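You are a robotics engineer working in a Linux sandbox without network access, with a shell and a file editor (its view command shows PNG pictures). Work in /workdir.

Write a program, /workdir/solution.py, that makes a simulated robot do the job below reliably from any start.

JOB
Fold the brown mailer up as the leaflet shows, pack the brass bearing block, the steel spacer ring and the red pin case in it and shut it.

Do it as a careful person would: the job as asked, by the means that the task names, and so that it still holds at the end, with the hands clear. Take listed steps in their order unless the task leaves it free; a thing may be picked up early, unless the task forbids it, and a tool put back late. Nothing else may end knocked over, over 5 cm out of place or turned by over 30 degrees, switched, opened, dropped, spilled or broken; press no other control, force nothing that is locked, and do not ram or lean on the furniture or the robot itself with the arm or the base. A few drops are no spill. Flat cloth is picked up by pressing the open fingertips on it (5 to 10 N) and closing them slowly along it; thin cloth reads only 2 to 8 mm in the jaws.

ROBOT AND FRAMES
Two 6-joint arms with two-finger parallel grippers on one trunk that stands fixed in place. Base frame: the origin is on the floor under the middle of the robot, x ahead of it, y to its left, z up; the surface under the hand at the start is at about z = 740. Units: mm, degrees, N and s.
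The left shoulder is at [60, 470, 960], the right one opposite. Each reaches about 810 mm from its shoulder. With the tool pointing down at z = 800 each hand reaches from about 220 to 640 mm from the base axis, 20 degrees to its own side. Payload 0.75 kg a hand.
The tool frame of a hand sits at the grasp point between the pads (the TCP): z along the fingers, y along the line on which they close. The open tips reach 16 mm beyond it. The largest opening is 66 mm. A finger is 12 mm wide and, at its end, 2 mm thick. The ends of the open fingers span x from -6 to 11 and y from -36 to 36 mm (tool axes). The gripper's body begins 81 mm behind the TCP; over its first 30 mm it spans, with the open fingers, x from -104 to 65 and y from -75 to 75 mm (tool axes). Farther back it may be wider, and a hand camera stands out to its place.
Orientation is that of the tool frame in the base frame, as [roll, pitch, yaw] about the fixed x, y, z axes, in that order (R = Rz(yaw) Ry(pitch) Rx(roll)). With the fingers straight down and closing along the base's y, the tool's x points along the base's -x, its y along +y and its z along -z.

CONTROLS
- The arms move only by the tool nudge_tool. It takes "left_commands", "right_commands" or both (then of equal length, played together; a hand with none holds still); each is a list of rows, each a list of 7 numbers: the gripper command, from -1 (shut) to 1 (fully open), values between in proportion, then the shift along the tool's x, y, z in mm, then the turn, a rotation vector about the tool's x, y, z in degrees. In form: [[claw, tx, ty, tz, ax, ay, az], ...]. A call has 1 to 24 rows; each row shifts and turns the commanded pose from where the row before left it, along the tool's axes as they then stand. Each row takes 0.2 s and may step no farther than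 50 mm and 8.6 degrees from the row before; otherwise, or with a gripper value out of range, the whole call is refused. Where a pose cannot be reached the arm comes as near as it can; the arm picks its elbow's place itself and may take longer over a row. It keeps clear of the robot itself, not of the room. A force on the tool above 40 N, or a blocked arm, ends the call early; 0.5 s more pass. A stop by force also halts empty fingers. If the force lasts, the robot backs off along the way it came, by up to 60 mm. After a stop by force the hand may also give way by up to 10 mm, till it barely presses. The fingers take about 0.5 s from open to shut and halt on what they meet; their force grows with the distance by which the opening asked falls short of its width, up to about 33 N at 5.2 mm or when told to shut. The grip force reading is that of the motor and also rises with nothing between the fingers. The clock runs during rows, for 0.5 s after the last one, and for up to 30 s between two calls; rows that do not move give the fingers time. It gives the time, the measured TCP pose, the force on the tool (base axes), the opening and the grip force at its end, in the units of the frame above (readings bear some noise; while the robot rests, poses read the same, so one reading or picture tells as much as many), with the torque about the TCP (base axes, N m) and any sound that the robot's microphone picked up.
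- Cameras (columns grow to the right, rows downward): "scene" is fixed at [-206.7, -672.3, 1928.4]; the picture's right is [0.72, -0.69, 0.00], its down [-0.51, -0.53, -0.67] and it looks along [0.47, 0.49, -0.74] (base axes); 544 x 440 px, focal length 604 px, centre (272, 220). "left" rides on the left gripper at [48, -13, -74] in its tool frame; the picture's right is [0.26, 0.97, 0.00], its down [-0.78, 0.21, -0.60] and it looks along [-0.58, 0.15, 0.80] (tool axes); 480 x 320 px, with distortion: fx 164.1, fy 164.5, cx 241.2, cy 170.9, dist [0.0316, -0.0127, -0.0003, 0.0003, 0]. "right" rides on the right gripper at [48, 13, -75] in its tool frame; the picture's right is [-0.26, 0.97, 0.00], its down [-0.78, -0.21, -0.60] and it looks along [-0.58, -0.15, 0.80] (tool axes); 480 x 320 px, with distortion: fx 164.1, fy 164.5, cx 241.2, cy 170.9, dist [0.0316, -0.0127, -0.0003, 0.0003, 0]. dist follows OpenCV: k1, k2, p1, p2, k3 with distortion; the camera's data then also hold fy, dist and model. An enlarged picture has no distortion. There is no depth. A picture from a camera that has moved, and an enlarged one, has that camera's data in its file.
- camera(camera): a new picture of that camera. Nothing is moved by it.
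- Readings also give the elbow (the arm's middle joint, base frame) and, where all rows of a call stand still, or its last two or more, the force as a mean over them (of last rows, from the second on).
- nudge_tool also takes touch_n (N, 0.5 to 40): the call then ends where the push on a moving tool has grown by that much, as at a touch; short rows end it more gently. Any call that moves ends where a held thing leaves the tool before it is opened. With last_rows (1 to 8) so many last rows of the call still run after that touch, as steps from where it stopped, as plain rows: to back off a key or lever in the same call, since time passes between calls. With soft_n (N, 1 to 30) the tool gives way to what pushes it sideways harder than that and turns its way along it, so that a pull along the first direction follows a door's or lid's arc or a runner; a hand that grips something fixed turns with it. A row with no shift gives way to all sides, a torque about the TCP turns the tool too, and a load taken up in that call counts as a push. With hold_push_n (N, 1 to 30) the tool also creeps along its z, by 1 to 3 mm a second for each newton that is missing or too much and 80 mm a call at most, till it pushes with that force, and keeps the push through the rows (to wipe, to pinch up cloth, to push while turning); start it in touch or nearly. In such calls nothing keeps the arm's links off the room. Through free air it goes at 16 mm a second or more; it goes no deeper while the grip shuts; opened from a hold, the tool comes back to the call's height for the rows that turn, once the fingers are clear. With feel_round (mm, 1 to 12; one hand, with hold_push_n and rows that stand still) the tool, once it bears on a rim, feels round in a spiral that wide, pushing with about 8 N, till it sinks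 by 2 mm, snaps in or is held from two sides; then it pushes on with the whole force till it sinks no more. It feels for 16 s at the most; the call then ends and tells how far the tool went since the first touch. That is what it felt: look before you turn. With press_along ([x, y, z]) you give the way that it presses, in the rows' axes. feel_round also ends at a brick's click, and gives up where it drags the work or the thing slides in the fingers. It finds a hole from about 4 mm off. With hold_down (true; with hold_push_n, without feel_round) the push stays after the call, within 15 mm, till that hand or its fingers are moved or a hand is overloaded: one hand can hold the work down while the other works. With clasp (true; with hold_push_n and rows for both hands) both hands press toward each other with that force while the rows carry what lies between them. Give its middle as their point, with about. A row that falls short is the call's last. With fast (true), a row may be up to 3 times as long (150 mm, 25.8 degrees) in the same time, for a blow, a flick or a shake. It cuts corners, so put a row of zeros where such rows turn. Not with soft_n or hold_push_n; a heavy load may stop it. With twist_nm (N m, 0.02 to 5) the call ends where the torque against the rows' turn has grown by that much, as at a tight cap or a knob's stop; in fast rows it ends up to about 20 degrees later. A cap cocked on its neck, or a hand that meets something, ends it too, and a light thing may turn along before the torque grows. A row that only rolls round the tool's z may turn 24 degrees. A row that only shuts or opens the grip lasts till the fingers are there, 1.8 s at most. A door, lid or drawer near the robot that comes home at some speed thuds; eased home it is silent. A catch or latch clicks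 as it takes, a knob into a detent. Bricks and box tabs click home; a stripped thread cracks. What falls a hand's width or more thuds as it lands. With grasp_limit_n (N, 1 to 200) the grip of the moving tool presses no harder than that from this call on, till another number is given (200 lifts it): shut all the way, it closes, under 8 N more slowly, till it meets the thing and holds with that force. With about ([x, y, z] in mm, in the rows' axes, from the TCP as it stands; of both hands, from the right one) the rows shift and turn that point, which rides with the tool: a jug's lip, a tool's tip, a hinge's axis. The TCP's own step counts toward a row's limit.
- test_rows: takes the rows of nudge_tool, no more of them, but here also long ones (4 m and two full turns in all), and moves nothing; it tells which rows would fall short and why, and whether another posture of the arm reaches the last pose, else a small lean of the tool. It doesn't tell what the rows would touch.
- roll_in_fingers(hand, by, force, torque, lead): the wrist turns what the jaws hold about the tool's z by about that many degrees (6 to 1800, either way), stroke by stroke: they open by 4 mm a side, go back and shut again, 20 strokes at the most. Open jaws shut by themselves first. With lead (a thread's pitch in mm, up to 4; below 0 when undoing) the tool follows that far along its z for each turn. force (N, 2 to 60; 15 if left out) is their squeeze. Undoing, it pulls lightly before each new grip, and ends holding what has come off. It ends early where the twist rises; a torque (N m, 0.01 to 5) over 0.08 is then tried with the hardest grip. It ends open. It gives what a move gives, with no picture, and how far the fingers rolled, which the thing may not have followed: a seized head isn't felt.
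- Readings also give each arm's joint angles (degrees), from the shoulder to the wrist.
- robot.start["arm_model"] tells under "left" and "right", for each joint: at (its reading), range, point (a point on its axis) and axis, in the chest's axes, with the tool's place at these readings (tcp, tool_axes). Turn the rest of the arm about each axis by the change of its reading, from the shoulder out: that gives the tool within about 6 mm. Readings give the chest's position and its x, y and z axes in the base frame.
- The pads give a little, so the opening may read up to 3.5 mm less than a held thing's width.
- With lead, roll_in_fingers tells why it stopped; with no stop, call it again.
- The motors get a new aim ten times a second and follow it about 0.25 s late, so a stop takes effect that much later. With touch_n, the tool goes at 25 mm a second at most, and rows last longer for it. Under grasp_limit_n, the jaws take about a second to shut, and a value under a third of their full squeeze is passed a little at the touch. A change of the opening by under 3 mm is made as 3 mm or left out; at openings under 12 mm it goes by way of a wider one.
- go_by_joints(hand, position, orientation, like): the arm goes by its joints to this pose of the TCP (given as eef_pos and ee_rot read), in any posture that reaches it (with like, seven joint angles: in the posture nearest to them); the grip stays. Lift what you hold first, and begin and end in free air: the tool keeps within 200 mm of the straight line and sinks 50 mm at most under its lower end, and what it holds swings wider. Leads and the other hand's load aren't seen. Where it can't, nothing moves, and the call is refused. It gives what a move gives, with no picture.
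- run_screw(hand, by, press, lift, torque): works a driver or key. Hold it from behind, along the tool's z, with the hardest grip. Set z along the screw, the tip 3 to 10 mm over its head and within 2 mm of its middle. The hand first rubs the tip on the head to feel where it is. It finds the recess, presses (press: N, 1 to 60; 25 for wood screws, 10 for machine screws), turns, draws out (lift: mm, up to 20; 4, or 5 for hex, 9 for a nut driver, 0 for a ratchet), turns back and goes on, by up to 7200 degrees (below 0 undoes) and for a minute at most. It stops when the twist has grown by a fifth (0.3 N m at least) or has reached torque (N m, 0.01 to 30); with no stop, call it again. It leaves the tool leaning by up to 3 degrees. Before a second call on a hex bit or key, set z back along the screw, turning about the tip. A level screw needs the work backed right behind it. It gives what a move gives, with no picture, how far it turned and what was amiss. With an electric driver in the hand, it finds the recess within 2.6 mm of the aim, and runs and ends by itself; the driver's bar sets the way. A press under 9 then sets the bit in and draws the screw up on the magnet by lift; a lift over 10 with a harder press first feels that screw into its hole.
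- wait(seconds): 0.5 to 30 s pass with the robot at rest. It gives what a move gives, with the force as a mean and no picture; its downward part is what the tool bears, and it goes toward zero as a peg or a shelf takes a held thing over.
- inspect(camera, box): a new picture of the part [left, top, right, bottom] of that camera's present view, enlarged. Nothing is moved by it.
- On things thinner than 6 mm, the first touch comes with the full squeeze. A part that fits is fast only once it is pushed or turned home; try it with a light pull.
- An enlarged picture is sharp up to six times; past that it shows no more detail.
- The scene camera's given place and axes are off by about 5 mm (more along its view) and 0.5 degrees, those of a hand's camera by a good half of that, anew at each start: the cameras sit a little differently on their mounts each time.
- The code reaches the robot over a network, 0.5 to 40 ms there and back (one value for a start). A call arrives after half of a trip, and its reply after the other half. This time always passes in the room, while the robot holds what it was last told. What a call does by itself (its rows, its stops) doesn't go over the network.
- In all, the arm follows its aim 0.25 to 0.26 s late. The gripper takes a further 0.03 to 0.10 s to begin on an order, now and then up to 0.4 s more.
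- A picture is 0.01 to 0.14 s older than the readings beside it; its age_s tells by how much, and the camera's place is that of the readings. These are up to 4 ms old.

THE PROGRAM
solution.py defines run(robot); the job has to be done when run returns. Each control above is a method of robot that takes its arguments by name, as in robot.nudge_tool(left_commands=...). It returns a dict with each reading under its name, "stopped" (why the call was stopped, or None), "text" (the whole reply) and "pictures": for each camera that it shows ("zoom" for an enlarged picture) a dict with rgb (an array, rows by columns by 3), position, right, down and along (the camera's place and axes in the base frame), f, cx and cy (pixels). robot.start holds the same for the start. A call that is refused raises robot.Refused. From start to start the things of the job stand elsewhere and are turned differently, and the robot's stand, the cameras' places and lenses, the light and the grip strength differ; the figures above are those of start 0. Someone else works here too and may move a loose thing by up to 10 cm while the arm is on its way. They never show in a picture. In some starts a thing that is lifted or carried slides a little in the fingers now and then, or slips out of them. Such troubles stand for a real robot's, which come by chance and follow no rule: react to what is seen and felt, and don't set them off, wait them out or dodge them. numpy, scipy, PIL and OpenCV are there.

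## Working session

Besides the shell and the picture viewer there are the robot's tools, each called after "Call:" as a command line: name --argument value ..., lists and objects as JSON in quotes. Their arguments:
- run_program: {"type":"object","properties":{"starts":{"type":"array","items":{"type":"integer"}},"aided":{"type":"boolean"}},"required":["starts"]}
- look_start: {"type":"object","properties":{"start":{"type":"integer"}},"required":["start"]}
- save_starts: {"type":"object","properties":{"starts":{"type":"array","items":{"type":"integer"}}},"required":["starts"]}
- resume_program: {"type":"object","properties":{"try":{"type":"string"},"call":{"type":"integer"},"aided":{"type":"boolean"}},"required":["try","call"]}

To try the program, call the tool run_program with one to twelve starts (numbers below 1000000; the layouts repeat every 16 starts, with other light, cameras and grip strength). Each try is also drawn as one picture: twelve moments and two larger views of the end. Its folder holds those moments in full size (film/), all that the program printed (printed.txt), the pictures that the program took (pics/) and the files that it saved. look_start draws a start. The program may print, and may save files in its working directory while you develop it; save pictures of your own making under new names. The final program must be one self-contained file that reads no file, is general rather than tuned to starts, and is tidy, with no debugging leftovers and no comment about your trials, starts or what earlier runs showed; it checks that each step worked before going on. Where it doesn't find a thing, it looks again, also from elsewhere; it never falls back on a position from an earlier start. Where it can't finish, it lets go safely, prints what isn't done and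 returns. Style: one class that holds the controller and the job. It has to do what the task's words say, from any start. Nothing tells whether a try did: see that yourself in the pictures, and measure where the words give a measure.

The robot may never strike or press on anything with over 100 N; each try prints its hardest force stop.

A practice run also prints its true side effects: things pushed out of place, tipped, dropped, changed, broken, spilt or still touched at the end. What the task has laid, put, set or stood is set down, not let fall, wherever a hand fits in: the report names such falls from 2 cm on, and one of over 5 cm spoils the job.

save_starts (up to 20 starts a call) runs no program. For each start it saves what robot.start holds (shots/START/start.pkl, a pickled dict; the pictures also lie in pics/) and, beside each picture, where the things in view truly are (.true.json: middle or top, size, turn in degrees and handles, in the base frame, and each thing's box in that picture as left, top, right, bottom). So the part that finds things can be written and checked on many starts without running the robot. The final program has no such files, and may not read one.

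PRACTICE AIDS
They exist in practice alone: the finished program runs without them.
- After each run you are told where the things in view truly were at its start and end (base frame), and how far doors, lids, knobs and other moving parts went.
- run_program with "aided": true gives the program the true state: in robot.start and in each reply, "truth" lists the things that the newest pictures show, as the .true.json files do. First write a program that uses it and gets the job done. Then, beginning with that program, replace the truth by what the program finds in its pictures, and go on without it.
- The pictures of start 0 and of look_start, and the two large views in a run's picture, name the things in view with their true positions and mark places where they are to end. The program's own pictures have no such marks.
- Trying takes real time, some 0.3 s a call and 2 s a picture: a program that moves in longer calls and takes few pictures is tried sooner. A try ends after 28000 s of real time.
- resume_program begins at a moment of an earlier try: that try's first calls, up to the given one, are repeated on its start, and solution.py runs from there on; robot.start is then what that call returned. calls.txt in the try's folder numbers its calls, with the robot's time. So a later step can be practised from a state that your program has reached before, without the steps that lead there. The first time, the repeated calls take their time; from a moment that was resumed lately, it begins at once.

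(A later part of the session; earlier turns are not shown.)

```bash
cd /workdir; cat src/d_job.py
```

```text
    # ------------------------------------------------------- basic handlings

    def standby(self, hand):
        """The pose, beside and above the mailer, from which a hand's camera looks at it."""
        centre = frame(origin=(np.clip(self.shape["x"], 310, 430), np.clip(self.shape["y"], -70, 70), TABLE))
        return self.pose(hand, (20, 280, 200), 90, 60, 0, centre)

    def reach(self, poses, grip):
        """Go to poses by way of the standby places, where the hands have room to turn."""
        places = {hand: self.standby(hand)[:3, 3] for hand in poses}
        self.move({hand: frame(self.aim[hand][:3, :3], place) for hand, place in places.items()}, mm=42)
        for hand in self.adrift & set(poses):
            self.swing(hand, self.standby(hand))
        self.travel({hand: frame(poses[hand][:3, :3], place) for hand, place in places.items()}, dict.fromkeys(poses, grip))
        self.move(poses, mm=42)

    def retire(self, *hands):
        self.reach({hand: self.standby(hand) for hand in hands}, 66)

    def mailer_views(self, *hands):
        return [self.view("scene", carry(self.box, (60, 0, 30)))] + [self.view(hand) for hand in hands]

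    def look(self, **spreads):
        """Stand back and measure the mailer's place and the named hinges; search for it if it is not where it was."""
        self.retire(*HANDS)
        expected = dict(self.shape)
        if self.fit_mailer(self.mailer_views(*HANDS), **spreads):
            return
        self.shape = expected
        self.search_mailer(self.overlook())
        self.retire(*HANDS)
        if not self.fit_mailer(self.mailer_views(*HANDS), **(self.free_hinges() | spreads)):
            raise Trouble("the mailer does not look as it should")

    def free_hinges(self):
        """The spreads of all hinges that may have moved."""
        return {name: 8 for name in HINGES if name in ("front", "back", "lid") or 5 < self.shape[name] < 85}

    def glance(self, *hands, **spreads):
        """Measure the mailer from where the hands are."""
        if not self.fit_mailer(self.mailer_views(*hands), **spreads):
            raise Trouble("the mailer is not where it should be")

    def overlook(self):
        """Take both hands up to the table's sides; gives pictures of the whole table."""
        for hand in HANDS:
            self.swing(hand, self.pose(hand, (320, 480, 1020), 90, 90, 90, np.eye(4)))
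        return self.table_views()

    def table_views(self):
        return [self.view("scene", (480, 300 * s, TABLE)) for s in (1, -1)] + [self.view(hand) for hand in HANDS]

    def survey(self):
        """Find the flat blank, use it to gauge the arms and the cameras, and find the items."""
        table = self.overlook()
        found = self.search_blank(self.view("scene"))
        if not found:
            raise Trouble("the blank is not to be seen")
        self.shape.update(found)
        views = [self.view("scene", carry(self.box, (80, 0, 0)), 310)]
        self.fit_mailer(views)
        centre = frame(origin=(max(self.shape["x"], 290), self.shape["y"], TABLE))
        for stance in (((70, 210, 170), 90, 81, 90), ((160, 150, 120), 60, 39, 110), ((30, 210, 110), 90, 39, 90),
                       ((90, 170, 130), 90, 57, 0), ((70, 150, 140), 153, 64, -106)):
            self.move({hand: self.pose(hand, *stance, centre) for hand in HANDS}, rest=1)
            views += [self.view(hand) for hand in HANDS]
        self.calibrate(views)
        for name in ITEMS:
            if not self.spot(name, *table):
                self.find(name)

    def require(self, hinge, low, high=180):
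        if not low <= self.shape[hinge] <= high:
            raise Trouble(f"the {hinge} panel stands at {self.shape[hinge]:.0f} degrees")

    def resting(self, hand, pose, height):
        """A pose shifted up or down till the fingertips' lowest corner is at a height over the table."""
        half = self.grip[hand] / 2 + 1.5
        lowest = carry(pose, [(x, y, 0) for x in (-5, 5) for y in (-half, half)])[:, 2].min()
        return frame(origin=(TABLE + height - lowest) * Z) @ pose

    def lower_tip(self, hand, *stance, opening=66):
        """The pose with the lower finger's tip at a point."""
        pose = self.pose(hand, *stance)
        return pose @ frame(origin=(opening / 2 + 1) * np.sign(pose[2, 1]) * Y)

    def hold(self, hand, x, y, elevation, force=10, above=40, height=CARD, azimuth=90):
        """Press the mailer down with the shut fingertips, from the hand's own side."""
        self.grip[hand] = 0
        pose = self.pose(hand, (x, y, 0), azimuth, elevation, 90)
        self.reach({hand: self.resting(hand, pose, height + above)}, 0)
        self.move({hand: self.resting(hand, pose, height + 8)})
        self.move({hand: self.resting(hand, pose, height - 0.5)}, mm=5)
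        for _ in range(4):
            spot = frame(origin=(self.where(hand) - self.aim[hand])[2, 3] * Z) @ self.aim[hand]
            self.move({hand: spot}, pushes={hand: -force * Z})
            if (spot - self.where(hand))[2, 3] < 0.15 * force:
                break

    def pry(self, hand, hinge, azimuth, radius, angle, force, roll, above=60):
        """Break the crease of a flap that lies flat: press a pad on its edge and lift it by friction."""
        def at(reach, angle, height=0):
            return self.lower_tip(hand, hinge + reach * way(azimuth, angle) + height * Z, azimuth, 78, roll)

        def inward(angle):
            return -way(azimuth, angle, SIDE[hand])

        def press(path, forces, mm):
            against = [bearing - 0.7 * np.multiply(force, (1, 1, 0)) for force in forces]
            self.move({hand: path, holder: self.aim[holder]}, pushes={hand: forces, holder: against}, mm=mm)

        holder = OTHER[hand]
        bearing = self.push[holder][2] * Z
        self.reach({hand: at(radius + 16, 0, above)}, 66)
        self.move({hand: at(radius + 13, 0, 7)})
        self.settle(hand, within=2)
        press([at(radius + 13, 0, -1), at(radius - 2, 0, -1), at(radius - 2, 0)],
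              [-3 * Z, -2 * Z + 4 * inward(0), -Z + force * inward(0)], 3.5)
        self.show('edge', *HANDS)
        angles = np.linspace(0, angle, 6)[1:]
        press([at(radius - 2, a) for a in angles], [1.5 * Z + force * inward(a) for a in angles], 4)
        self.show('pried', *HANDS)
        press([at(radius, angle), at(radius + 20, angle - 4)], np.zeros((2, 3)), 32)

    def pinch(self, hand, force=200):
        """Shut a hand on a panel."""
        self.move({}, {hand: 0}, rest=4, grasp_limit_n=force)
        if self.now[hand + "_grip_width"] < 1:
            raise Trouble(f"the {hand} hand has missed its panel")

    def let_go(self, *hands, height=60):
        self.move({hand: [self.aim[hand], self.shifted(hand, height * Z)] for hand in hands})

    def withdraw(self, hand, distance):
        """Ease off, and draw a hand back along its fingers."""
        self.move({hand: [self.aim[hand], self.shifted(hand, 9 * Z), self.shifted(hand, 9 * Z) @ frame(origin=-distance * Z)]})

    def in_notch(self, hand, along, across, height):
        """The pose of shut fingertips between back ear and wing: upright, but for a lean that the arm's reach needs."""
        pose = self.pose(hand, (along, across, 0), 90, 90, 90)
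        inward = (self.arm[hand]["points"][0] - pose[:3, 3]) * (1, 1, 0)
        lean = np.clip((np.linalg.norm(inward) - 535) / 3.3, 0, 50)
        return self.resting(hand, turn(np.cross(Z, unit(inward)), lean, pose[:3, 3]) @ pose, height)

    def slide(self, x, y, yaw):
        """Slide the flat blank to a place, caged by fingertips that wipe over the table."""
        def poses(along, across, heights):
            return {hand: self.in_notch(hand, along, across, height) for hand, height in zip(HANDS, np.broadcast_to(heights, 2))}

        self.grip = dict.fromkeys(HANDS, 0)
        self.travel(poses(148.5, 139, 60))
        self.move(poses(148.5, 139, 9))
        self.settle(*HANDS, within=1.5)
        self.move(poses(147, 133, -2.5), mm=4)
        table = np.array([(self.where(hand) - self.aim[hand])[2, 3] for hand in HANDS]) - 2.5
        self.move(poses(147, 133, table))
        self.adrift.update(HANDS)
        self.move(poses(143, 118, table), mm=4, hold_push_n=1.5)
        start = np.array([self.shape[name] for name in PLACE])
        shift = (x, y, yaw) - start
        shift += np.clip(shift, (0, -9, -1.5), (0, 9, 1.5))  # for the play in the notches
        for share in (1 / 3, 2 / 3, 1):
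            self.shape.update(zip(PLACE, (start + share * shift).tolist()))
            self.move(poses(143, 118, table), mm=6, degrees=2, hold_push_n=1.5)
        self.show('slid', *HANDS)
        self.move({hand: [poses(145, 127, 6)[hand], poses(146, 132, 70)[hand]] for hand in HANDS})

    # ------------------------------------------------------------------- job

    def on_lid(self, hand, angle, y=80, wing=0):
        """The pose in which a hand pinches the lid across its wing, with the back wall at an angle."""
        return self.pose(hand, (214, y, CARD / 2), 80, 0, -90, self.box @ folded(hand + " wing", angle, 0, wing))

    def pinch_lid(self, hand):
        back, wing = self.shape["back"], max(0, self.shape[hand + " wing"] - 12)
        self.reach({hand: self.on_lid(hand, back, 200, wing)}, 50)
        self.move({hand: [self.on_lid(hand, back, 110, wing), self.on_lid(hand, back)]}, mm=24)
        self.pinch(hand, 15)
        self.shape[hand + " wing"] = min(9, self.shape[hand + " wing"])

    def lift_back(self):
        """Get a finger under the left wing, lift lid and back wall with the wing caged in the jaws, and take hold of the lid."""
        def under(y, z, elevation, angle=0, opening=66):
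            pose = self.lower_tip("left", (218, y, z), 90, elevation, -90, opening=opening)
            return self.box @ folded("back", angle) @ np.linalg.inv(self.box) @ pose

        if self.shape["left wing"] < 7:
            self.hold("right", 215, 5, 60, force=12, above=70)
            self.glance("left")
            self.pry("left", np.array([218, 97.3, 0]), 90, 63.7, 33, 7.5, 90)
            self.let_go(*HANDS, height=40)
        self.hold("right", -10, 87, 44, above=30)
        self.travel({"left": under(185, 90, 50)}, {"left": 66})
        self.move({"left": under(185, 40, 38)})
        self.glance("left", **{"left wing": 8})
        self.require("left wing", 5)
        self.move({"left": [under(172, 6, 38), under(155, 4.5, 38), under(124, 4.5, 38)]}, mm=8)
        lift = ((120, -1, 34, 8, 42), (105, -1, 25, 16, 24), (90, -1, 15, 28, 17), (78, -1, 8, 40, 16))
        self.move({"left": [under(*step) for step in lift]}, {"left": [step[-1] for step in lift]}, mm=12)
        self.show('40', *HANDS)
        self.move({"left": [self.on_lid("left", angle) for angle in (65, 85, 103)]})
        self.pinch("left", 15)
        self.shape["left wing"] = 9
        self.show('pinch', *HANDS)
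        self.move({"left": [self.on_lid("left", angle) for angle in (90, 76)]})
        self.withdraw("right", 130)

    def raise_back(self):
        """Stand the back wall up, draw the mailer out by it, and bend it right over, so that it stays up."""
        if self.shape["back"] < 35:
            self.lift_back()
        else:
            self.pinch_lid("left")
        self.shape.update(x=462, y=15, yaw=6)
        self.move({"left": self.on_lid("left", 76)}, mm=16)
        self.move({"left": [self.on_lid("left", angle) for angle in (85, 100, 115, 130, 147)]})
        self.show('147', 'left')
        self.call("wait", seconds=7)
        self.move({"left": [self.on_lid("left", angle) for angle in (130, 115, 100, 82)]})
        self.release("left", 50, self.on_lid("left", 82, 200))
        self.shape.update(back=80, y=10, yaw=3)
        self.look(back=8, lid=5)
        self.require("back", 66)

    def raise_front(self):
        """Tip the floor up by the lid to get a finger under the front wall, and bend that right over, so that it stays up."""
        def at(x, z, elevation):
            return self.lower_tip("left", (x, 22, z), 180, elevation, -90, opening=opening)

        def on_arc(angle, radius, elevation):
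            x, _, z = carry(folded("front", angle), (-66.5 - radius, 0, -2))
            return at(x, z, elevation)

        def sweep(*angles):
            self.move({"left": [on_arc(angle, 54, min(62, 44 + angle / 7)) for angle in angles]}, mm=9,
                      pushes={"left": [angle / 50 * way(0, 90 - angle) for angle in angles]})

        def tipped(angle):
            return self.box @ folded("back", -angle) @ np.linalg.inv(self.box) @ level

        flat = self.shape["front"] < 20
        opening = 66 if flat else 0
        self.pinch_lid("right")
        self.shape.update(x=458, y=-15, yaw=-11)
        self.move({"right": self.on_lid("right", self.shape["back"])}, mm=12, degrees=3)
        self.reach({"left": at(-152, 60, 60)}, opening)
        self.glance("left")
        level = self.aim["right"]
        if flat:
            self.move({"right": [tipped(angle) for angle in (8, 16, 23)]}, mm=12)
            self.peek('scene'); self.show('tipped', *HANDS)
            self.move({"left": [at(-150, 5, 58), at(-126, 4.5, 54)]}, mm=12)
            self.move({"right": [tipped(angle) for angle in (16, 8, 5)]}, mm=12)
        self.release("right", 50, self.aim["right"] @ frame(origin=-120 * Z))
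        if flat:
            self.hold("right", -25, 77, 44)
            self.glance("left", front=8)
            self.require("front", 4.5)
            self.move({"left": [on_arc(angle, 56, 50) for angle in (8, 22, 42, 22)]}, mm=9)
            self.peek('scene'); self.show('broken', *HANDS)
            self.let_go("right", height=30)
        self.hold("right", 28, 91, 44, force=11)
        self.glance("left", front=8)
        sweep(*[angle for angle in (25, 50, 80, 110, 132) if angle > self.shape["front"] - 25])
        self.show('132', *HANDS)
        self.shape["front"] = 122
        self.glance("left")
        sweep(140, 152)
        self.peek('scene'); self.show('152', *HANDS)
        self.call("wait", seconds=16)
        self.peek('scene'); self.show('held', *HANDS)
        self.move({"left": [on_arc(120, 54, 60), on_arc(90, 54, 55), on_arc(62, 58, 55), on_arc(55, 130, 70)]}, mm=16)
        self.withdraw("right", 130)
        self.shape["front"] = 80
        self.look(front=8, back=4)
        self.require("front", 66)

    def on_front(self, hand, angle, radius=54):
        """The pose in which a hand pinches the front wall from above, with the wall at an angle."""
        return self.pose(hand, (-66.5 - radius, 52, CARD / 2), 152, 0, 90, self.box @ folded("front", angle))

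    def clamp_front(self, hand, angle=85, **place):
        """Pinch the front wall, draw the mailer to a place, and bear down on it to steady it for the other hand."""
        self.reach({hand: self.on_front(hand, self.shape["front"], 150)}, 40)
        self.move({hand: self.on_front(hand, self.shape["front"])}, mm=20)
        self.pinch(hand, 20)
        self.shape.update(place)
        self.move({hand: self.on_front(hand, angle)}, mm=12, degrees=3)
        self.move({hand: self.aim[hand]}, pushes={hand: -9 * Z})
        self.shape["front"] = angle
        self.show('clamp', hand)

    def clamp_lid(self, hand):
        """Pinch the lid and bear down on it, to steady the mailer and its back wall."""
        self.pinch_lid(hand)
        angles = np.linspace(self.shape["back"], 93, 4)
        self.move({hand: [self.on_lid(hand, angle) for angle in angles]}, pushes={hand: [-6 * way(0, angle) for angle in angles]}, mm=10)
        self.show('lid', hand)

    def release(self, hand, opening, *path):
        """Open a hand while it eases off, and take it away."""
        shares = [0.8, 0.6, 0.3, 0] + [0] * len(path)
        self.move({hand: [self.aim[hand]] * 4 + list(path)}, {hand: opening}, pushes={hand: np.outer(shares, self.push[hand] @ self.box[:3, :3])})

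    def unclamp_lid(self, hand):
        self.release(hand, 50, self.on_lid(hand, 87, 200))

    def unclamp(self, hand):
        self.release(hand, 32, self.shifted(hand, (-12, 0, 90)))

    def fold_ear(self, hand, end):
        """Bend an ear right round into the box and keep it there, so that it stays nearly square."""
        e = {"front": -1, "back": 1}[end]

        def on_arc(angle, radius=44, rise=0):
            point = carry(folded(f"left {end} ear", self.shape[end] + 3, angle), (79 * e, 104.8 + radius, -5)) + rise * Z
            share = np.clip(angle / 143, 0, 1)
            return self.pose(hand, point, 90 - e * (18 - 30 * share), 44, 35 * share - 132)

        self.reach({hand: on_arc(-10, 120, 60)}, 0)
        self.move({hand: [on_arc(-15, 85), on_arc(-22, 48)]})
        self.move({hand: [on_arc(angle) for angle in (10, 40, 70, 100, 125, 141 - 5 * e)]}, mm=12)
        self.show(end + ' ear', hand)
        self.call("wait", seconds=6)
        self.move({hand: [on_arc(120), on_arc(85), on_arc(55, 60), on_arc(25, 110, 50)]})
        self.shape[f"{hand} {end} ear"] = 78

    def fold_ears(self, hand):
        ears = {f"{hand} {end} ear": 10 for end in ("front", "back")}
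        self.clamp_front(OTHER[hand], x=450, y=0, yaw=0)
        self.glance(hand, front=4)
        for end in ("front", "back"):
            if self.shape[f"{hand} {end} ear"] < 65:
                self.fold_ear(hand, end)
        self.unclamp(OTHER[hand])
        self.look(front=5, back=5, **ears)
        for ear in ears:
            self.require(ear, 65)

    def side_pose(self, hand, y, z, elevation, finger, x=-10):
        """A pose for work on a side wall, leaning away from the lid, with the outer (1) or inner (-1) fingertip at a point."""
        lean = turn(Y, -np.interp(z, (27, 48), (20.5, 27)) * min(1, elevation / 90), np.array([x, 0, z]))
        pose = self.pose(hand, (x, y, z), 90, elevation, 90, self.box @ lean)
        return pose @ frame(origin=finger * np.sign(pose[:3, 1] @ self.box[:3, :3] @ way(270, 90 - elevation, SIDE[hand])) * Y)

    def raise_side(self, hand):
        """While the other hand tips the mailer up, get a finger under a side flap, and stand that up against the ears."""
        def on_arc(angle, radius):
            return self.side_pose(hand, *carry(folded("left outer", angle), (0, 108.3 + radius, -1))[1:], 38, 34)

        other = OTHER[hand]
        level = self.aim[other]
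        self.reach({hand: self.side_pose(hand, 285, 30, 38, 34)}, 66)
        self.glance(hand)
        self.move({other: self.box @ turn(Y, 9, 68 * X) @ np.linalg.inv(self.box) @ level}, mm=12, degrees=3)
        self.peek('scene'); self.show('tipped', *HANDS)
        self.move({hand: [self.side_pose(hand, y, z, 38, 34) for y, z in ((272, 5), (244, 4.5))]}, mm=10)
        self.move({other: [level, level]}, pushes={other: [0 * Z, -9 * Z]}, mm=12, degrees=3)
        self.peek('scene'); self.show('lowered', *HANDS)
        self.move({hand: self.side_pose(hand, 226, 4.5, 38, 34)}, mm=10)
        self.show('scoop', hand)
        self.move({hand: [on_arc(angle, 118) for angle in (20, 40, 60, 80, 100)]}, mm=16)
        self.show('up', hand)
        self.call("wait", seconds=3)
        self.move({hand: [on_arc(75, 118), on_arc(50, 120), on_arc(30, 130), on_arc(25, 195)]})
        self.shape[hand + " outer"] = 48
        self.glance(hand, **{hand + " outer": 10, hand + " top": 8})
        self.require(hand + " outer", 30)

    def bend_side(self, hand):
        """Push the side flap up again and bend its inner wall level across the ears."""
        def on_inner(outer, fold, radius, elevation, off=2):
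            point = carry(folded("left inner", outer, min(fold, 90), max(fold - 90, 0)), (0, 188.1 + radius, -off))
            return self.side_pose(hand, *point[1:], elevation, -34)

        outer, fold = self.shape[hand + " outer"], self.shape[hand + " top"] + self.shape[hand + " inner"]
        self.move({hand: [on_inner(outer, fold, 110, 50, 25), on_inner(outer, fold, 35, 50, 22)]}, {hand: 66})
        self.move({hand: [on_inner((outer + 92) / 2, fold, 30, 52), on_inner(92, fold + 10, 26, 60),
                          on_inner(92, 50, 23, 72), on_inner(92, 80, 22, 84)]}, mm=14)
        self.shape.update({hand + " outer": 90, hand + " top": 42, hand + " inner": 38, hand + " front ear": 90, hand + " back ear": 90})
        self.peek('scene'); self.show('flat', hand)

    def close_side(self, hand):
        """Roll the inner wall down with one finger while the other backs the outer wall, and work its tabs into their slots.

        With the double wall squeezed, tilting the hand inward draws the inner wall down.
        """
        roll = ((83, 70, 84, 50), (84, 60, 84, 42), (85, 48, 86, 35), (87, 36, 93, 31), (93, 27, 101, 27))
        self.move({hand: [self.side_pose(hand, y, z, elevation, -opening / 2) for y, z, elevation, opening in roll]},
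                  {hand: [step[3] for step in roll]}, mm=5, grasp_limit_n=200)
        self.peek('scene'); self.show('rolled', hand)
        self.move({hand: self.side_pose(hand, 108, 27, 102, 0)}, {hand: 0}, mm=2, rest=4)
        self.peek('scene'); self.show('squeezed', hand)
        for _ in range(4):
            if self.clicks:
                break
            self.move({hand: self.side_pose(hand, 104, 27, 86, 0)}, degrees=3)
            self.peek('scene'); self.show('back', hand)
            self.move({hand: [self.side_pose(hand, 107, 27, 99, 0), self.side_pose(hand, 113, 27, 108, 0)]},
                      pushes={hand: -5 * Z}, degrees=2)
            self.peek('scene'); self.show('sheared', hand)
        if not self.clicks:
            raise Trouble(f"the {hand} tabs did not click home")
        self.move({}, {hand: 45}, rest=1)
        self.move({hand: [self.side_pose(hand, 105, 40, 92, 0), self.side_pose(hand, 105, 110, 88, 0)]})
        self.shape.update({f"{hand} {name}": 90 for name in ("outer", "top", "inner", "front ear", "back ear")}, front=88, back=90)

    def clamp_side(self, hand):
        """Pinch a finished side wall and bear down on it."""
        self.reach({hand: self.side_pose(hand, 105, 110, 88, 0)}, 45)
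        self.move({hand: self.side_pose(hand, 105, 40, 90, 0)})
        self.pinch(hand)
        self.move({hand: self.where(hand)}, pushes={hand: -10 * Z})

    def fold_side(self, hand):
        """Make a double side wall, with the other hand steadying the mailer."""
        other = OTHER[hand]
        first = self.shape[other + " outer"] < 80
        self.clamp_front(other, 92, x=450, y=0, yaw=0)
        if self.shape[hand + " outer"] < 30:
            self.clicks = 0
            self.raise_side(hand)
        else:
            self.glance(hand)
        self.bend_side(hand)
        self.unclamp(other)
        self.retire(other)
        self.glance(other, back=5, front=4)
        (self.clamp_lid if first else self.clamp_side)(other)
        self.close_side(hand)
        self.retire(hand)
        if first:
            self.unclamp_lid(other)
        else:
            self.move({other: self.aim[other]})
            self.release(other, 40, self.shifted(other, 80 * Z))
        self.look(front=4, back=4, **{hand + " outer": 4})
        self.require(hand + " outer", 82)

    def seat_sides(self):
        """Press both side walls down, so that their tabs go all the way in."""
        def poses(y, z):
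            return {hand: self.pose(hand, (-10, y, z), 90, 35, 90) for hand in HANDS}

        self.reach(poses(100, 105), 0)
        self.move(poses(100, 79), mm=8)
        self.move(poses(100, 76), pushes=dict.fromkeys(HANDS, -12 * Z), rest=2)
        self.peek('scene'); self.show('seat', *HANDS)
        self.move({hand: [poses(100, 78)[hand], poses(110, 115)[hand]] for hand in HANDS})
        self.look(front=3, back=3, lid=4)
```

```bash
cd /workdir; cat src/e_pack.py src/f_lid.py src/g_work.py
```

```text
    # --------------------------------------------------------------- packing

    def on_item(self, place, lean, tilt=0, height=0):
        """The pose that grips an item at a place; the wrist leans back along the item and tilts to its side."""
        x, y, yaw = place
        return (frame(rotation(yaw * Z), (x, y, TABLE + 5 + height)) @ turn(X, tilt) @ turn(Y, -lean)
                @ frame(np.diag([1.0, -1, -1])))

    def reaches(self, hand, *poses):
        """Whether the arm reaches poses with some room left in its joints."""
        try:
            found = np.array([self.posture(hand, pose) for pose in poses])
        except Trouble:
            return False
        low, high = self.arm[hand]["range"].T
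        return np.minimum(found - low, high - found).min() > 5 and found[:, 4].min() > 15 and np.ptp(found, axis=0).max() < 60

    def choose_grip(self, hand, name):
        """The reachable way of gripping an item that is nearest to the one for packing: its turn, lean and tilt."""
        x, y, yaw = self.items[name]
        turns = range(0, 360, 20) if name == RING else (0, 180)
        ways = [(spin, lean, tilt) for spin in turns for lean in (LEAN, 0, -16, 30, -30, 37, -37)
                for tilt in ((0,) if name == RING else (0, 10, -10, 20, -20))]
        for spin, lean, tilt in sorted(ways, key=lambda w: abs(w[1] - LEAN) / 2 + abs(w[1]) / 3 + 5 * abs(w[2]) - cos(yaw + w[0] + 50 * SIDE[hand])):
            if self.reaches(hand, *(self.on_item((x, y, yaw + spin), lean, tilt, height) for height in (0, HOVER))):
                return spin, lean, tilt
        raise Trouble(f"the {name} is out of reach")

    def find(self, name, hand=None):
        """Look for an item with a hand that is near it, then from more and more other places."""
        for rise in (0, 80) if hand else ():
            self.let_go(hand, height=rise)
            if self.spot(name, self.view(hand)):
                return
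        self.retire(*HANDS)
        if self.spot(name, *self.table_views()) or self.spot(name, *self.overlook()):
            return
        for stance in (((450, 330, 1000), 90, 80, 90), ((340, 90, 1000), 120, 70, 60), ((330, 330, 980), 90, 75, 180)):
            for hand in HANDS:
                self.swing(hand, self.pose(hand, *stance, np.eye(4)))
                found = self.spot(name, self.view(hand))
                self.swing(hand, self.standby(hand))
                if found:
                    return
        raise Trouble(f"the {name} is not to be seen")

    def nearest_hand(self, name):
        return "left" if self.items[name][1] > self.shape["y"] else "right"

    def pick(self, hand, name):
        """Take an item up, looking at it on the way down; gives the grip's lean and tilt."""
        def seen(plan):
            """The item's place, turned as the plan, if it still lies near that."""
            self.find(name, hand)
            x, y, yaw = self.items[name]
            place = np.array([x, y, plan[2] + (name != RING) * ((yaw - plan[2] + 90) % 180 - 90)])
            if np.abs(place - plan).max() < 22 and self.aim[hand][2, 3] < TABLE + HOVER + 20:
                return place

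        for _ in range(6):
            spin, lean, tilt = self.choose_grip(hand, name)
            place = self.items[name] + (0, 0, spin)
            self.travel({hand: self.on_item(place, lean, tilt, HOVER + 50)}, {hand: 66})
            for height in (HOVER, 24):
                self.move({hand: self.on_item(place, lean, tilt, height)})
                place = seen(place)
                if place is None:
                    break
            else:
                self.move({hand: self.on_item(place, lean, tilt, 22)})
                self.settle(hand, within=1.5)
                self.move({hand: self.on_item(place, lean, tilt, 0.6 * abs(tilt))}, mm=12)
                self.show('down', hand)
                if (self.where(hand) - self.aim[hand])[2, 3] < 7:
                    self.move({}, {hand: 0}, rest=3, grasp_limit_n=200)
                    if self.holds(hand):
                        self.load = name
                        self.move({hand: self.on_item(place, lean, tilt, 22)}, mm=16)
                        return lean, tilt
                    self.move({}, {hand: 66}, rest=1)
                self.let_go(hand, height=HOVER)
                self.find(name, hand)
            if self.aim[hand][2, 3] < TABLE + HOVER + 40:
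                self.let_go(hand, height=50)
        raise Trouble(f"the {name} could not be picked up")

    def holds(self, hand):
        return self.now[hand + "_grip_width"] > 11

    def put(self, hand, place, lean, tilt, floor, opening, above):
        """Set the carried item down and leave it."""
        self.move({hand: self.on_item(place, lean, tilt, floor + 12)}, mm=24)
        self.move({hand: self.on_item(place, lean, tilt, floor - 1 + 0.3 * abs(tilt))}, mm=6)
        self.show('set', hand)
        self.items[self.load], self.load = np.array(place, float), None
        self.move({}, {hand: opening}, rest=1)
        self.move({hand: self.on_item(place, lean, tilt, above)})

    def park(self, hand, lean, tilt):
        """Set the carried item down at the table's side, turned so that it can be packed from there."""
        name = self.load
        others = [self.items[other][:2] for other in ITEMS if other != name]
        spots = [np.array([x, SIDE[hand] * 435]) for x in (470, 380, 550, 320)]
        spot = max(spots, key=lambda spot: min(120, *(np.linalg.norm(spot - other) for other in others)))
        place = min(([*spot, flip - 40 * SIDE[hand]] for flip in (0, 180)),
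                    key=lambda place: abs(self.posture(hand, self.on_item(place, lean, tilt, 22))[5] - self.goal[hand][5]))
        self.travel({hand: self.on_item(place, lean, tilt, 32)})
        self.put(hand, place, lean, tilt, 0, 66, HOVER)
        self.find(name, hand)
        self.let_go(hand, height=50)

    def set_aside(self, name):
        """See to it that an item lies clear of the room which the folding needs."""
        hand = self.nearest_hand(name)
        if abs(self.items[name][1]) < 395:
            self.park(hand, *self.pick(hand, name))
            self.travel({hand: self.standby(hand)})
        if abs(self.items[name][1]) < 395:
            raise Trouble(f"the {name} is still in the way")

    def is_packed(self, name):
        return (np.abs(carry(np.linalg.inv(self.box), (*self.items[name][:2], 0))[:2]) < (62, 97)).all()

    def pack(self, name, x, y):
        """Put an item on the mailer's floor."""
        def over(x, y, height):
            return self.on_item([*carry(self.box, (x, y, 0))[:2], self.shape["yaw"]], LEAN, 0, height)

        if self.is_packed(name):
            return
        hand = self.nearest_hand(name)
        s = SIDE[hand]
        grip = self.pick(hand, name)
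        if grip != (LEAN, 0):
            self.park(hand, *grip)
            self.pick(hand, name)
        self.move({hand: self.shifted(hand, s * Y * max(0, 340 - s * (self.aim[hand][1, 3] - self.shape["y"])))})
        self.travel({hand: over(x - 10, 330 * s, 30)})
        self.move({hand: [over(x - 14, 250 * s, 40), over(x - 14, 180 * s, 96), over(x - 14, y, 96), over(x, y, 96)]})
        self.settle(hand, within=2)
        self.show('over', hand)
        self.put(hand, [*carry(self.box, (x, y, 0))[:2], self.shape["yaw"]], LEAN, 0, CARD, ITEMS[name][1] + 9, 100)
        self.move({}, {hand: 66}, rest=1)
        seen = self.spot(name, self.view(hand))
        self.move({hand: [over(x - 14, y, 110), over(x - 14, 300 * s, 110)]}, mm=42)
        self.retire(hand)
        if not seen:
            self.find(name)
        if not self.is_packed(name):
            raise Trouble(f"the {name} is not in the mailer")

    # -------------------------------------------------------------------- lid

    def on_tuck(self, hand, angle, y=72):
        """The pose in which a hand pinches the tuck from the side, with the tuck at an angle."""
        bent = folded("tuck", self.shape["back"], self.shape["lid"], angle)
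        return self.pose(hand, (308, y, CARD / 2), 90, 0, -90, self.box @ bent)

    def bend_tuck(self, hand):
        """Crease the tuck, no farther than square: what is left of its spring will keep the lid shut."""
        self.reach({hand: self.on_tuck(hand, self.shape["tuck"], 180)}, 40)
        self.move({hand: self.on_tuck(hand, self.shape["tuck"])}, mm=24)
        self.pinch(hand)
        self.peek('scene'); self.show('pinch', hand)
        self.move({hand: [self.on_tuck(hand, angle) for angle in np.linspace(self.shape["tuck"], 108, 6)]}, rest=5)
        self.peek('scene'); self.show('bent', hand)
        self.move({hand: [self.on_tuck(hand, angle) for angle in (90, 70, 52)]})
        self.move({}, {hand: 40}, rest=1)
        self.move({hand: self.on_tuck(hand, 52, 180)})
        self.shape["tuck"] = 50
        self.look(lid=5, tuck=10)
        self.require("tuck", 30)

    def bend_wing(self, hand):
        """Crease a wing: pinch it from above and turn the hand about the crease."""
        def pinch(angle, back=0):
            bent = folded(hand + " wing", self.shape["back"], self.shape["lid"], angle)
            return self.pose(hand, (226, 144, CARD / 2), 35, 0, 90, self.box @ bent) @ frame(origin=-back * Z)

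        start = self.shape[hand + " wing"]
        self.reach({hand: pinch(start, 55)}, 36)
        self.move({hand: pinch(start)}, mm=20)
        self.pinch(hand)
        self.peek('scene'); self.show('pinch', hand)
        self.move({hand: [pinch(angle) for angle in np.linspace(start, 110, 8)]}, degrees=5, rest=10)
        self.peek('scene'); self.show('bent', hand)
        self.move({hand: [pinch(angle) for angle in (95, 75, 56)]}, degrees=5)
        self.move({}, {hand: 30}, rest=1)
        self.move({hand: pinch(56, 60)})
        self.shape[hand + " wing"] = 55
        self.look(lid=4, **{hand + " wing": 10})
        self.require(hand + " wing", 35)

    def enter_wings(self):
        """Push both wings past square with one finger of each hand, and lower the lid with the other till they are inside."""
        def pose(hand, lid, x, y, z, tilt, opening):
            rear = self.pose(hand, (x, y, z), 80, -tilt, -90, self.box @ folded("lid", self.shape["back"], lid))
            return rear @ frame(origin=opening / 2 * np.sign(rear[:3, 1] @ self.box[:3, :3] @ (-1, 0, -1)) * Y)

        def follow(*steps):
            self.move({hand: [pose(hand, *step) for step in steps] for hand in HANDS},
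                      dict.fromkeys(HANDS, [step[-1] for step in steps]), mm=11)

        lid = self.shape["lid"]
        self.reach({hand: pose(hand, lid, 232, 194, -37, 0, 60) for hand in HANDS}, 60)
        follow((lid, 232, 147, -39, 0, 60), (lid, 232, 124, -25, 0, 60), (lid, 232, 99, -15, 0, 58), (lid, 232, 78, -2, 0, 43))
        self.peek('scene'); self.show('wings', *HANDS)
        follow(*[(angle, 232, 78, 0, 0, 42) for angle in np.linspace(lid, 48, 5)[1:]])
        self.peek('scene'); self.show('down', *HANDS)
        follow((51, 238, 78, 0, 20, 42), (55, 244, 80, 0, 38, 42), (63, 244, 80, 0, 38, 42), (71, 244, 80, 0, 38, 42))
        self.peek('scene'); self.show('down', *HANDS)
        self.snap()
        self.call("wait", seconds=4)
        follow((55, 244, 80, 0, 38, 42), (40, 244, 84, 0, 38, 42), (35, 244, 150, -40, 38, 42))
        self.shape.update({"lid": 38, "left wing": 88, "right wing": 88})
        self.look(lid=16, tuck=8, **{hand + " wing": 6 for hand in HANDS})
        self.require("lid", 30)
        for hand in HANDS:
            self.require(hand + " wing", 78)

    def shut_lid(self):
        """With one hand bearing on a side wall, let the other steer the tuck behind the front wall and press the lid home."""
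        def fingers(point, finger, elevation, opening):
            pose = self.pose("left", point, 180, elevation, -90)
            return pose @ frame(origin=finger * opening / 2 * np.sign(pose[2, 1]) * Y)

        def on_tuck(lid, tuck, radius, elevation, opening):
            return fingers(carry(folded("tuck", 90, lid, tuck), (268.8 + radius, 15, -1)), 1, elevation, opening)

        def on_top(lid, elevation=64, opening=66, off=1):
            return fingers(carry(folded("lid", 90, lid), (240, 15, -off)), -1, elevation, opening)

        def steer(pose, *steps, mm=7, push=0):
            self.move({"left": [pose(*step) for step in steps]}, {"left": [step[-1] for step in steps]}, {"left": push * X}, mm=mm)
            self.peek('scene'); self.show('tuck', *HANDS)
            self.snap(150)
            if (self.where("left") - self.aim["left"])[2, 3] > 16:
                raise Trouble("the tuck has landed on the front wall")

        lid = self.shape["lid"] - 2
        self.reach({"left": frame(origin=20 * Z) @ on_tuck(lid, 25, 48, 62, 66)}, 66)
        self.hold("right", -66, 101, 30, force=6, above=20, height=75, azimuth=100)
        self.peek('scene'); self.show('hold', 'right')
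        steer(on_tuck, (lid, 30, 48, 64, 66), (lid, 62, 49, 68, 66), ((lid + 44) / 2, 78, 50, 70, 66), (45, 95, 52, 68, 66), (46, 114, 52, 64, 60))
        self.glance("right")
        steer(on_tuck, (46, 117, 52, 64, 60), (53, 117, 47, 57, 52), (60, 116, 43, 50, 48), (68, 112, 36, 46, 46), push=2)
        steer(on_top, (73, 56, 46), (77, 66, 54), mm=3)
        self.withdraw("right", 60)
        steer(on_top, (83, 66, 62), (90, 64, 66), mm=5)
        self.move({"left": on_top(91)}, pushes={"left": -5 * Z})
        self.peek('scene'); self.show('press', 'left')
        self.call("wait", seconds=10)
        self.move({"left": [on_top(90), on_top(90, off=70)]})
        self.shape.update(lid=88, tuck=92)
        self.look(lid=30, tuck=10)
        self.require("lid", 85)

    # -------------------------------------------------------------- whole job

    def centre_blank(self):
        for _ in range(4):
            self.look()
            if max(abs(self.shape["x"] - 285), abs(self.shape["y"]) / 2, 2 * abs(self.shape["yaw"])) < 9:
                return
            self.slide(285, 0, 0)
        raise Trouble("the blank does not slide into place")

    def back_off(self):
        """Set down what is carried, let go of the mailer and take the hands away."""
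        self.load = None
        for hand in HANDS:
            width = self.now[hand + "_grip_width"]
            if width > 1.5 and self.grip[hand] == 0:
                self.release(hand, min(66, width + 25))
            if np.linalg.norm((self.aim[hand] - self.standby(hand))[:3, 3]) > 60:
                self.withdraw(hand, 90)
        self.retire(*HANDS)

    def work(self):
        """Go through the steps; after a trouble, back off, look at everything again and repeat the step."""
        steps = self.steps()
        for number, (what, step, *arguments) in enumerate(steps):
            if self.skip(number): continue
            for attempt in range(ATTEMPTS):
                try:
                    if attempt:
                        self.back_off()
                        if number:
                            self.look(**self.free_hinges())
                    step(*arguments)
                    break
                except (Trouble, self.robot.Refused) as trouble:
                    print(f"Could not {what}: {trouble}")
                    self.debug(number)
            else:
                print("Not done:", ", ".join(what for what, *_ in steps[number:]))
                try:
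                    self.back_off()
                except (Trouble, self.robot.Refused) as trouble:
                    print(f"Could not take the hands away: {trouble}")
                return
            self.mark(number)
        print("The mailer is folded, packed and shut.")

    def steps(self):
        """The job's steps in their order: what each does, its method and that method's arguments."""
        return ([("find the things", self.survey)]
                + [(f"set the {name} aside", self.set_aside, name) for name in ITEMS]
                + [("centre the blank", self.centre_blank), ("raise the back wall", self.raise_back),
                   ("raise the front wall", self.raise_front)]
                + [(f"fold the {hand} ears in", self.fold_ears, hand) for hand in HANDS[::-1]]
                + [(f"fold the {hand} side wall", self.fold_side, hand) for hand in HANDS]
                + [("seat the side walls", self.seat_sides)]
                + [(f"pack the {name}", self.pack, name, *place) for name, place in PLACES.items()]
                + [("bend the tuck", self.bend_tuck, "left")]
                + [(f"bend the {hand} wing", self.bend_wing, hand) for hand in HANDS]
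                + [("put the wings in", self.enter_wings), ("shut the lid", self.shut_lid)])
```

```bash
cd /workdir; cat src/wrap.py; cat final.py build.py ed.py sm.sh dev/all.py
```

```text
import pickle, sys, traceback
np.set_printoptions(precision=1,suppress=True,linewidth=250)
_LOG=open('log.txt','w') if not REPLICA else sys.stdout
def print(*a):
    _LOG.write(' '.join(str(x) for x in a)+'\n'); _LOG.flush()
TRUE={'front wall':'front','back wall':'back','lid':'lid','tuck flap':'tuck'}
SHORT={'front':'F','back':'B','lid':'lid','tuck':'tk'}
for _s in HANDS:
    for _n,_m,_k in (('outer wall','outer','O'),('wall top','top','T'),('inner wall','inner','I'),('front ear','front ear','fe'),('back ear','back ear','be'),('lid wing','wing','w')):
        TRUE[_s+' '+_n]=_s+' '+_m; SHORT[_s+' '+_m]=_s[0]+_k
class Dev(Packer):
    VERB=1; clicks=0
    def __init__(s,robot):
        key=(round(robot.start.get('time',-1),1),)+tuple(np.round(robot.start.get('left_eef_pos',[0])))
        s.marks={}; s.views=[]
        if STATES:
            k=min(STATES,key=lambda k:np.abs(np.array(k[1:])-key[1:]).sum()+abs(k[0]-key[0])); s.__dict__.update(pickle.loads(STATES[k])); s.robot=robot; s.now=robot.start
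            s.overview['rgb']=np.zeros(s.overview['rgb'],np.uint8)
            if 'push' not in s.__dict__: s.push={h:np.zeros(3) for h in HANDS}; s.strain={h:np.zeros(6) for h in HANDS}
        else:
            s.n=0; s.true={}; s.things={}; s.tch={}; s.tilt=0; s.miss=0; s.stage='start'; super().__init__(robot); s.note(robot.start)
    def note(s,r):
        for k,v in r.get('touched',{}).items():
            if '_fing' not in k[0] or k[1].startswith(('left_','right_')):
                if s.__dict__.setdefault('hits',{}).get(k,-9)<s.n-4: print('   HIT',s.n,s.caller(),k,round(v,1))
                s.hits[k]=s.n
            else: s.tch[k]=max(v,s.tch.get(k,0))
        for t in r.get('truth') or []:
            n=t['name']
            if n=='brown mailer': s.true.update(x=t['centre'][0],y=t['centre'][1],yaw=(t['yaw']+90+180)%360-180); s.tilt=t['tilt']; s.lift=t['centre'][2]-741.4
            elif n.startswith('brown mailer ') and 'now' in t: s.true[TRUE[n[13:]]]=t['now']
            elif 'centre' in t:
                o=s.things.get(n); s.things[n]=t
                if o and n!=s.__dict__.get('load') and np.linalg.norm(np.subtract(o['centre'],t['centre']))>(12 if n in ITEMS else 2) and s.VERB: print('   MOVED',s.n,n[:5],o['centre'],t['centre'],t['yaw'],t['tilt'])
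        if r.get('stopped'): print('STOPPED',r['stopped'][:150])
        if s.VERB>2 and 'left_eef_pos' in r: print('TEXT',{k:v for k,v in r.items() if not k.startswith(('left_','right_','truth','pictures','chest','text'))},r['text'][:r['text'].find('left_eef_pos')][:600])
        for k in r:
            if not k.startswith(('left_','right_','truth','pictures','chest','text','time','stopped','touched','arm_model','taken')) and 'times;' not in k and 'joints allow' not in k and 'stops so' not in k: print('   NOTE',s.n,k,str(r[k])[:150])
    def caller(s): return '>'.join(f'{f.name}:{f.lineno}' for f in traceback.extract_stack()[:-3] if f.name not in ('<module>','run','runsim','experiment','move','call','note'))
    def note_miss(s,hand,miss):
        s.miss=max(s.miss,miss)
        P=carry(s.aim[hand],[(x,y,z) for x,ys,zs in ((0,(-36,36),(0,)),(-34,(-77,77),(-89,-116)),(29,(-77,77),(-89,-116)),(-115,(-23,23),(-106,-151)),(75,(-25,25),(-80,-105)),(-35,(-35,35),(-230,)),(35,(-35,35),(-230,))) for y in ys for z in zs])
        P=P[(np.abs(P[:,1])<310)&(P[:,2]<1010)]
        if len(P):
            c=(645+(P[:,2]-740)*.73-P[:,0]).min()*.81
            if c<s.__dict__.get('near',(22,))[0]: s.near=(round(c),hand[0],s.n,[f.name for f in traceback.extract_stack() if f.name not in ('<module>','run','runsim','experiment','move','call','note','perform','rows_for','note_miss','work','chain_steps')][-3:])
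    def call(s,c,**a):
        r=super().call(c,**a); s.n+=1; s.note(r); return r
    def mark(s,name):
        if type(name) is int: s.done=name+1; name=str(name)
        s.call('wait',seconds=.5); s.stage=name
        if 'near' in s.__dict__: print('   NEAR',*s.__dict__.pop('near'))
        if REPLICA: print('MARK',name,s.n); return
        d={k:v for k,v in s.__dict__.items() if k not in ('robot','marks','now','views')}; d['overview']=dict(d['overview'],rgb=d['overview']['rgb'].shape)
        s.marks[name]=(s.n,(round(s.now['time'],1),)+tuple(float(v) for v in np.round(s.now['left_eef_pos'])),pickle.dumps(d)); pickle.dump(s.marks,open('marks.pkl','wb')); print('MARK',name,s.n,'t',s.now['time'])
    def fmt(s,d,every=False):
        old=s.__dict__.setdefault('shown',{}); ks=[k for k in HINGES if abs(d.get(k,0)-(0 if every else old.get(k,0)))>1.5]; old.update({k:d.get(k,0) for k in ks})
        return ' '.join(f'{SHORT[k]}{d[k]:.0f}' for k in ks)
    def show(s,tag,*hands):
        o=f'{s.n:3d} {tag:9s}'; B=np.linalg.inv(s.box)
        for h in hands:
            p=carry(B,s.where(h)[:3,3]); o+=f" {h[0]}{p.round().astype(int)} e{p-carry(B,s.aim[h][:3,3])} f{np.round(B[:3,:3]@s.now[h+'_contact_force']).astype(int)} g{s.now[h+'_grip_width']:.0f}".replace('  ',' ').replace('[ ','[')
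            if s.VERB>1: o+=f" q{s.read_angles(h).round().astype(int)}".replace('  ',' ').replace('  ',' ').replace('[ ','[')
        if 'x' in s.true:
            c=carry(B,[s.true['x'],s.true['y'],0]); o+=f" box({c[0]:.0f},{c[1]:.0f},{s.true['yaw']-s.shape['yaw']:.0f})"+(f' tilt{s.tilt:.0f}' if s.tilt>1.5 else '')+' '+s.fmt(s.true,tag=='all')
        if s.miss>1: o+=f' MISS{s.miss:.0f}'
        if s.tch and s.VERB>1: o+='\n        '+' '.join(f"{k[0][0]}{k[0][k[0].find('_'):]}>{k[1]}:{v:.1f}" for k,v in s.tch.items())
        s.tch={}; s.miss=0; print(o)
    def snap(s,half=200,at=(0,0,40)):
        if not REPLICA: s.view('scene',carry(s.box,at),half)
    def peek(s,*cams):
        if not REPLICA:
            for c in cams: s.call('camera',camera=c)
    def misfit(s,*a): s.mf=super().misfit(*a); return s.mf
    def fit_mailer(s,views,**k):
        s.mf=9; r=super().fit_mailer(views,**k); d=dict(zip({'x':0,'y':0,'yaw':0}|k,s.doubt))
        print(f'{s.n:3d} fit {s.mf:.2f}',' '.join(f"{SHORT.get(n,n)} {s.shape[n]:.0f}({s.shape[n]-s.true.get(n,np.nan):+.0f}"+(f"~{d[n]:.0f})" if d[n]>1.5 else ")") for n in d))
        if not r or s.mf>0.12: pickle.dump(dict(views=[dict(camera=v['camera'],lens=v['lens'],rgb=v['rgb'],eye=s.eye(v),cast=s.cast[v['camera']]) for v in views],shape=s.shape,true=s.true),open(f'fit{s.n:03d}.pkl','wb'))
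        return r
    def true_item(s,n): t=s.things[n]; return np.array([*t['centre'][:2],t['yaw']],float)
    def keep(s,view,tag):
        s.kept=s.__dict__.get('kept',0)+1
        pickle.dump(dict(tag=tag,camera=view['camera'],lens=view['lens'],rgb=view['rgb'],eye=s.eye(view),cast=s.cast[view['camera']],things=s.things,true=s.true),open(f'view{s.n:03d}.pkl','wb'))
    def spot(s,name,*views):
        if REPLICA: s.items[name]=s.true_item(name); return True
        r=super().spot(name,*views); t=s.things.get(name)
        if not r:
            for v in views[-1:]: s.keep(v,name)
        if t and (not r or np.abs((s.items[name]-s.true_item(name))[:2]).max()>9 or t['tilt']>5): print('   spot',s.n,name[:5],r,s.items.get(name),t['centre'],t['yaw'],t['tilt'])
        return r
    def skip(s,k): return k<s.__dict__.get('done',0) or k>s.last or (REPLICA and k==0)
    def debug(s,k):
        e=sys.exc_info()[1]; print('TROUBLE',k,'@',[f'{f.name}:{f.lineno}' for f in traceback.extract_tb(e.__traceback__)][1:4]); s.peek('scene'); s.show('all',*HANDS); s.snap()
    def chain_steps(s,last=99,tries=3):
        global ATTEMPTS
        ATTEMPTS=tries; s.last=last; s.work()
        s.peek('scene'); s.show('all'); print('END',*[(n[:5],carry(np.linalg.inv(s.box),s.things[n]['centre']).round().tolist(),s.things[n]['tilt']) for n in ITEMS if n in s.things])
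    if REPLICA:
        def survey(s):
            s.shape.update(s.true); s.items={n:s.true_item(n) for n in ITEMS}
            for h in HANDS: s.swing(h,s.standby(h))
        def view(s,*a): pass
        def glance(s,*a,**k): s.shape.update(s.true); return {n:.1 for n in s.shape}
        def look(s,*a,**k):
            s.retire(*HANDS); s.shape.update(s.true); return {n:.1 for n in s.shape}
def run(robot):
    b=Dev(robot)
    try: experiment(b)
    except Exception: print(traceback.format_exc()[-900:])
    print('time',b.now['time'])
    return b if REPLICA else None
"""Build the clean solution from src/ (dev hooks stripped)."""
import glob,re,sys
s=''.join(open(p).read() for p in sorted(glob.glob('src/[a-y]_*.py')))
s=s.replace("    def note_miss(self, hand, miss):\n        pass\n\n","")
s=re.sub(r"^ *(self\.(peek|show|snap|note_miss|debug|mark)\(.*|if self\.skip\(number\): continue)\n","",s,flags=re.M)
s=s.replace("angles, miss = self.solve(hand, self.aim[hand], self.goal[hand])","angles = self.solve(hand, self.aim[hand], self.goal[hand])[0]")
s=s.replace("x, self.doubt, count","x, _, count")
s+='''

def run(robot):
    Packer(robot).work()
'''
assert not re.search(r"self\.(peek|show|snap|note_miss|debug|mark|skip|doubt)\b",s)
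compile(s,'solution.py','exec')
open(sys.argv[1] if len(sys.argv)>1 else 'solution.py','w').write(s)
print(len(s.splitlines()),'lines')
import sys,pickle,glob
PARTS=sorted(glob.glob('src/[a-y]_*.py'))
def source(exp,states=None,replica=False):
    return ''.join(open(p).read() for p in PARTS)+f'\nSTATES={states!r}\nREPLICA={replica}\n'+open('src/wrap.py').read()+open(exp).read()
if __name__=='__main__':
    st={}
    for a in sys.argv[2:]:
        r,m=a.split(':')
        for d in sorted(glob.glob(f'runs/{r}*')):
            M=pickle.load(open(d+'/marks.pkl','rb'))
            if m in M: n,k,blob=M[m]; st[k]=blob; print(d[5:],'call',n)
    open('solution.py','w').write(source(sys.argv[1],st or None))
def sub(p,a,b,n=1):
    s=open(p).read(); assert s.count(a)>=1,(p,a); open(p,'w').write(s.replace(a,b) if n==0 else s.replace(a,b,n))
def between(p,a,b,new):
    s=open(p).read(); i=s.index(a); j=s.index(b,i) if b else len(s); open(p,'w').write(s[:i]+new+s[j:])
A,B,C,D,P,L,G,W=('src/'+n for n in 'a_head.py b_arm.py c_see.py d_job.py e_pack.py f_lid.py g_work.py wrap.py'.split())
n=${1:-$(ls runs | sort | tail -1 | cut -c1-3)}
for d in runs/${n}_*; do echo "== $d last $(grep MARK $d/log.txt | tail -1)"; grep -E 'Could|mailer is|STOPPED|MOVED.*leaf|spot|Error|reach|MISS' $d/log.txt | grep -v 'short by 0.0' | cut -c1-${2:-130} | head -${3:-5}; done
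def experiment(b): b.chain_steps()
```

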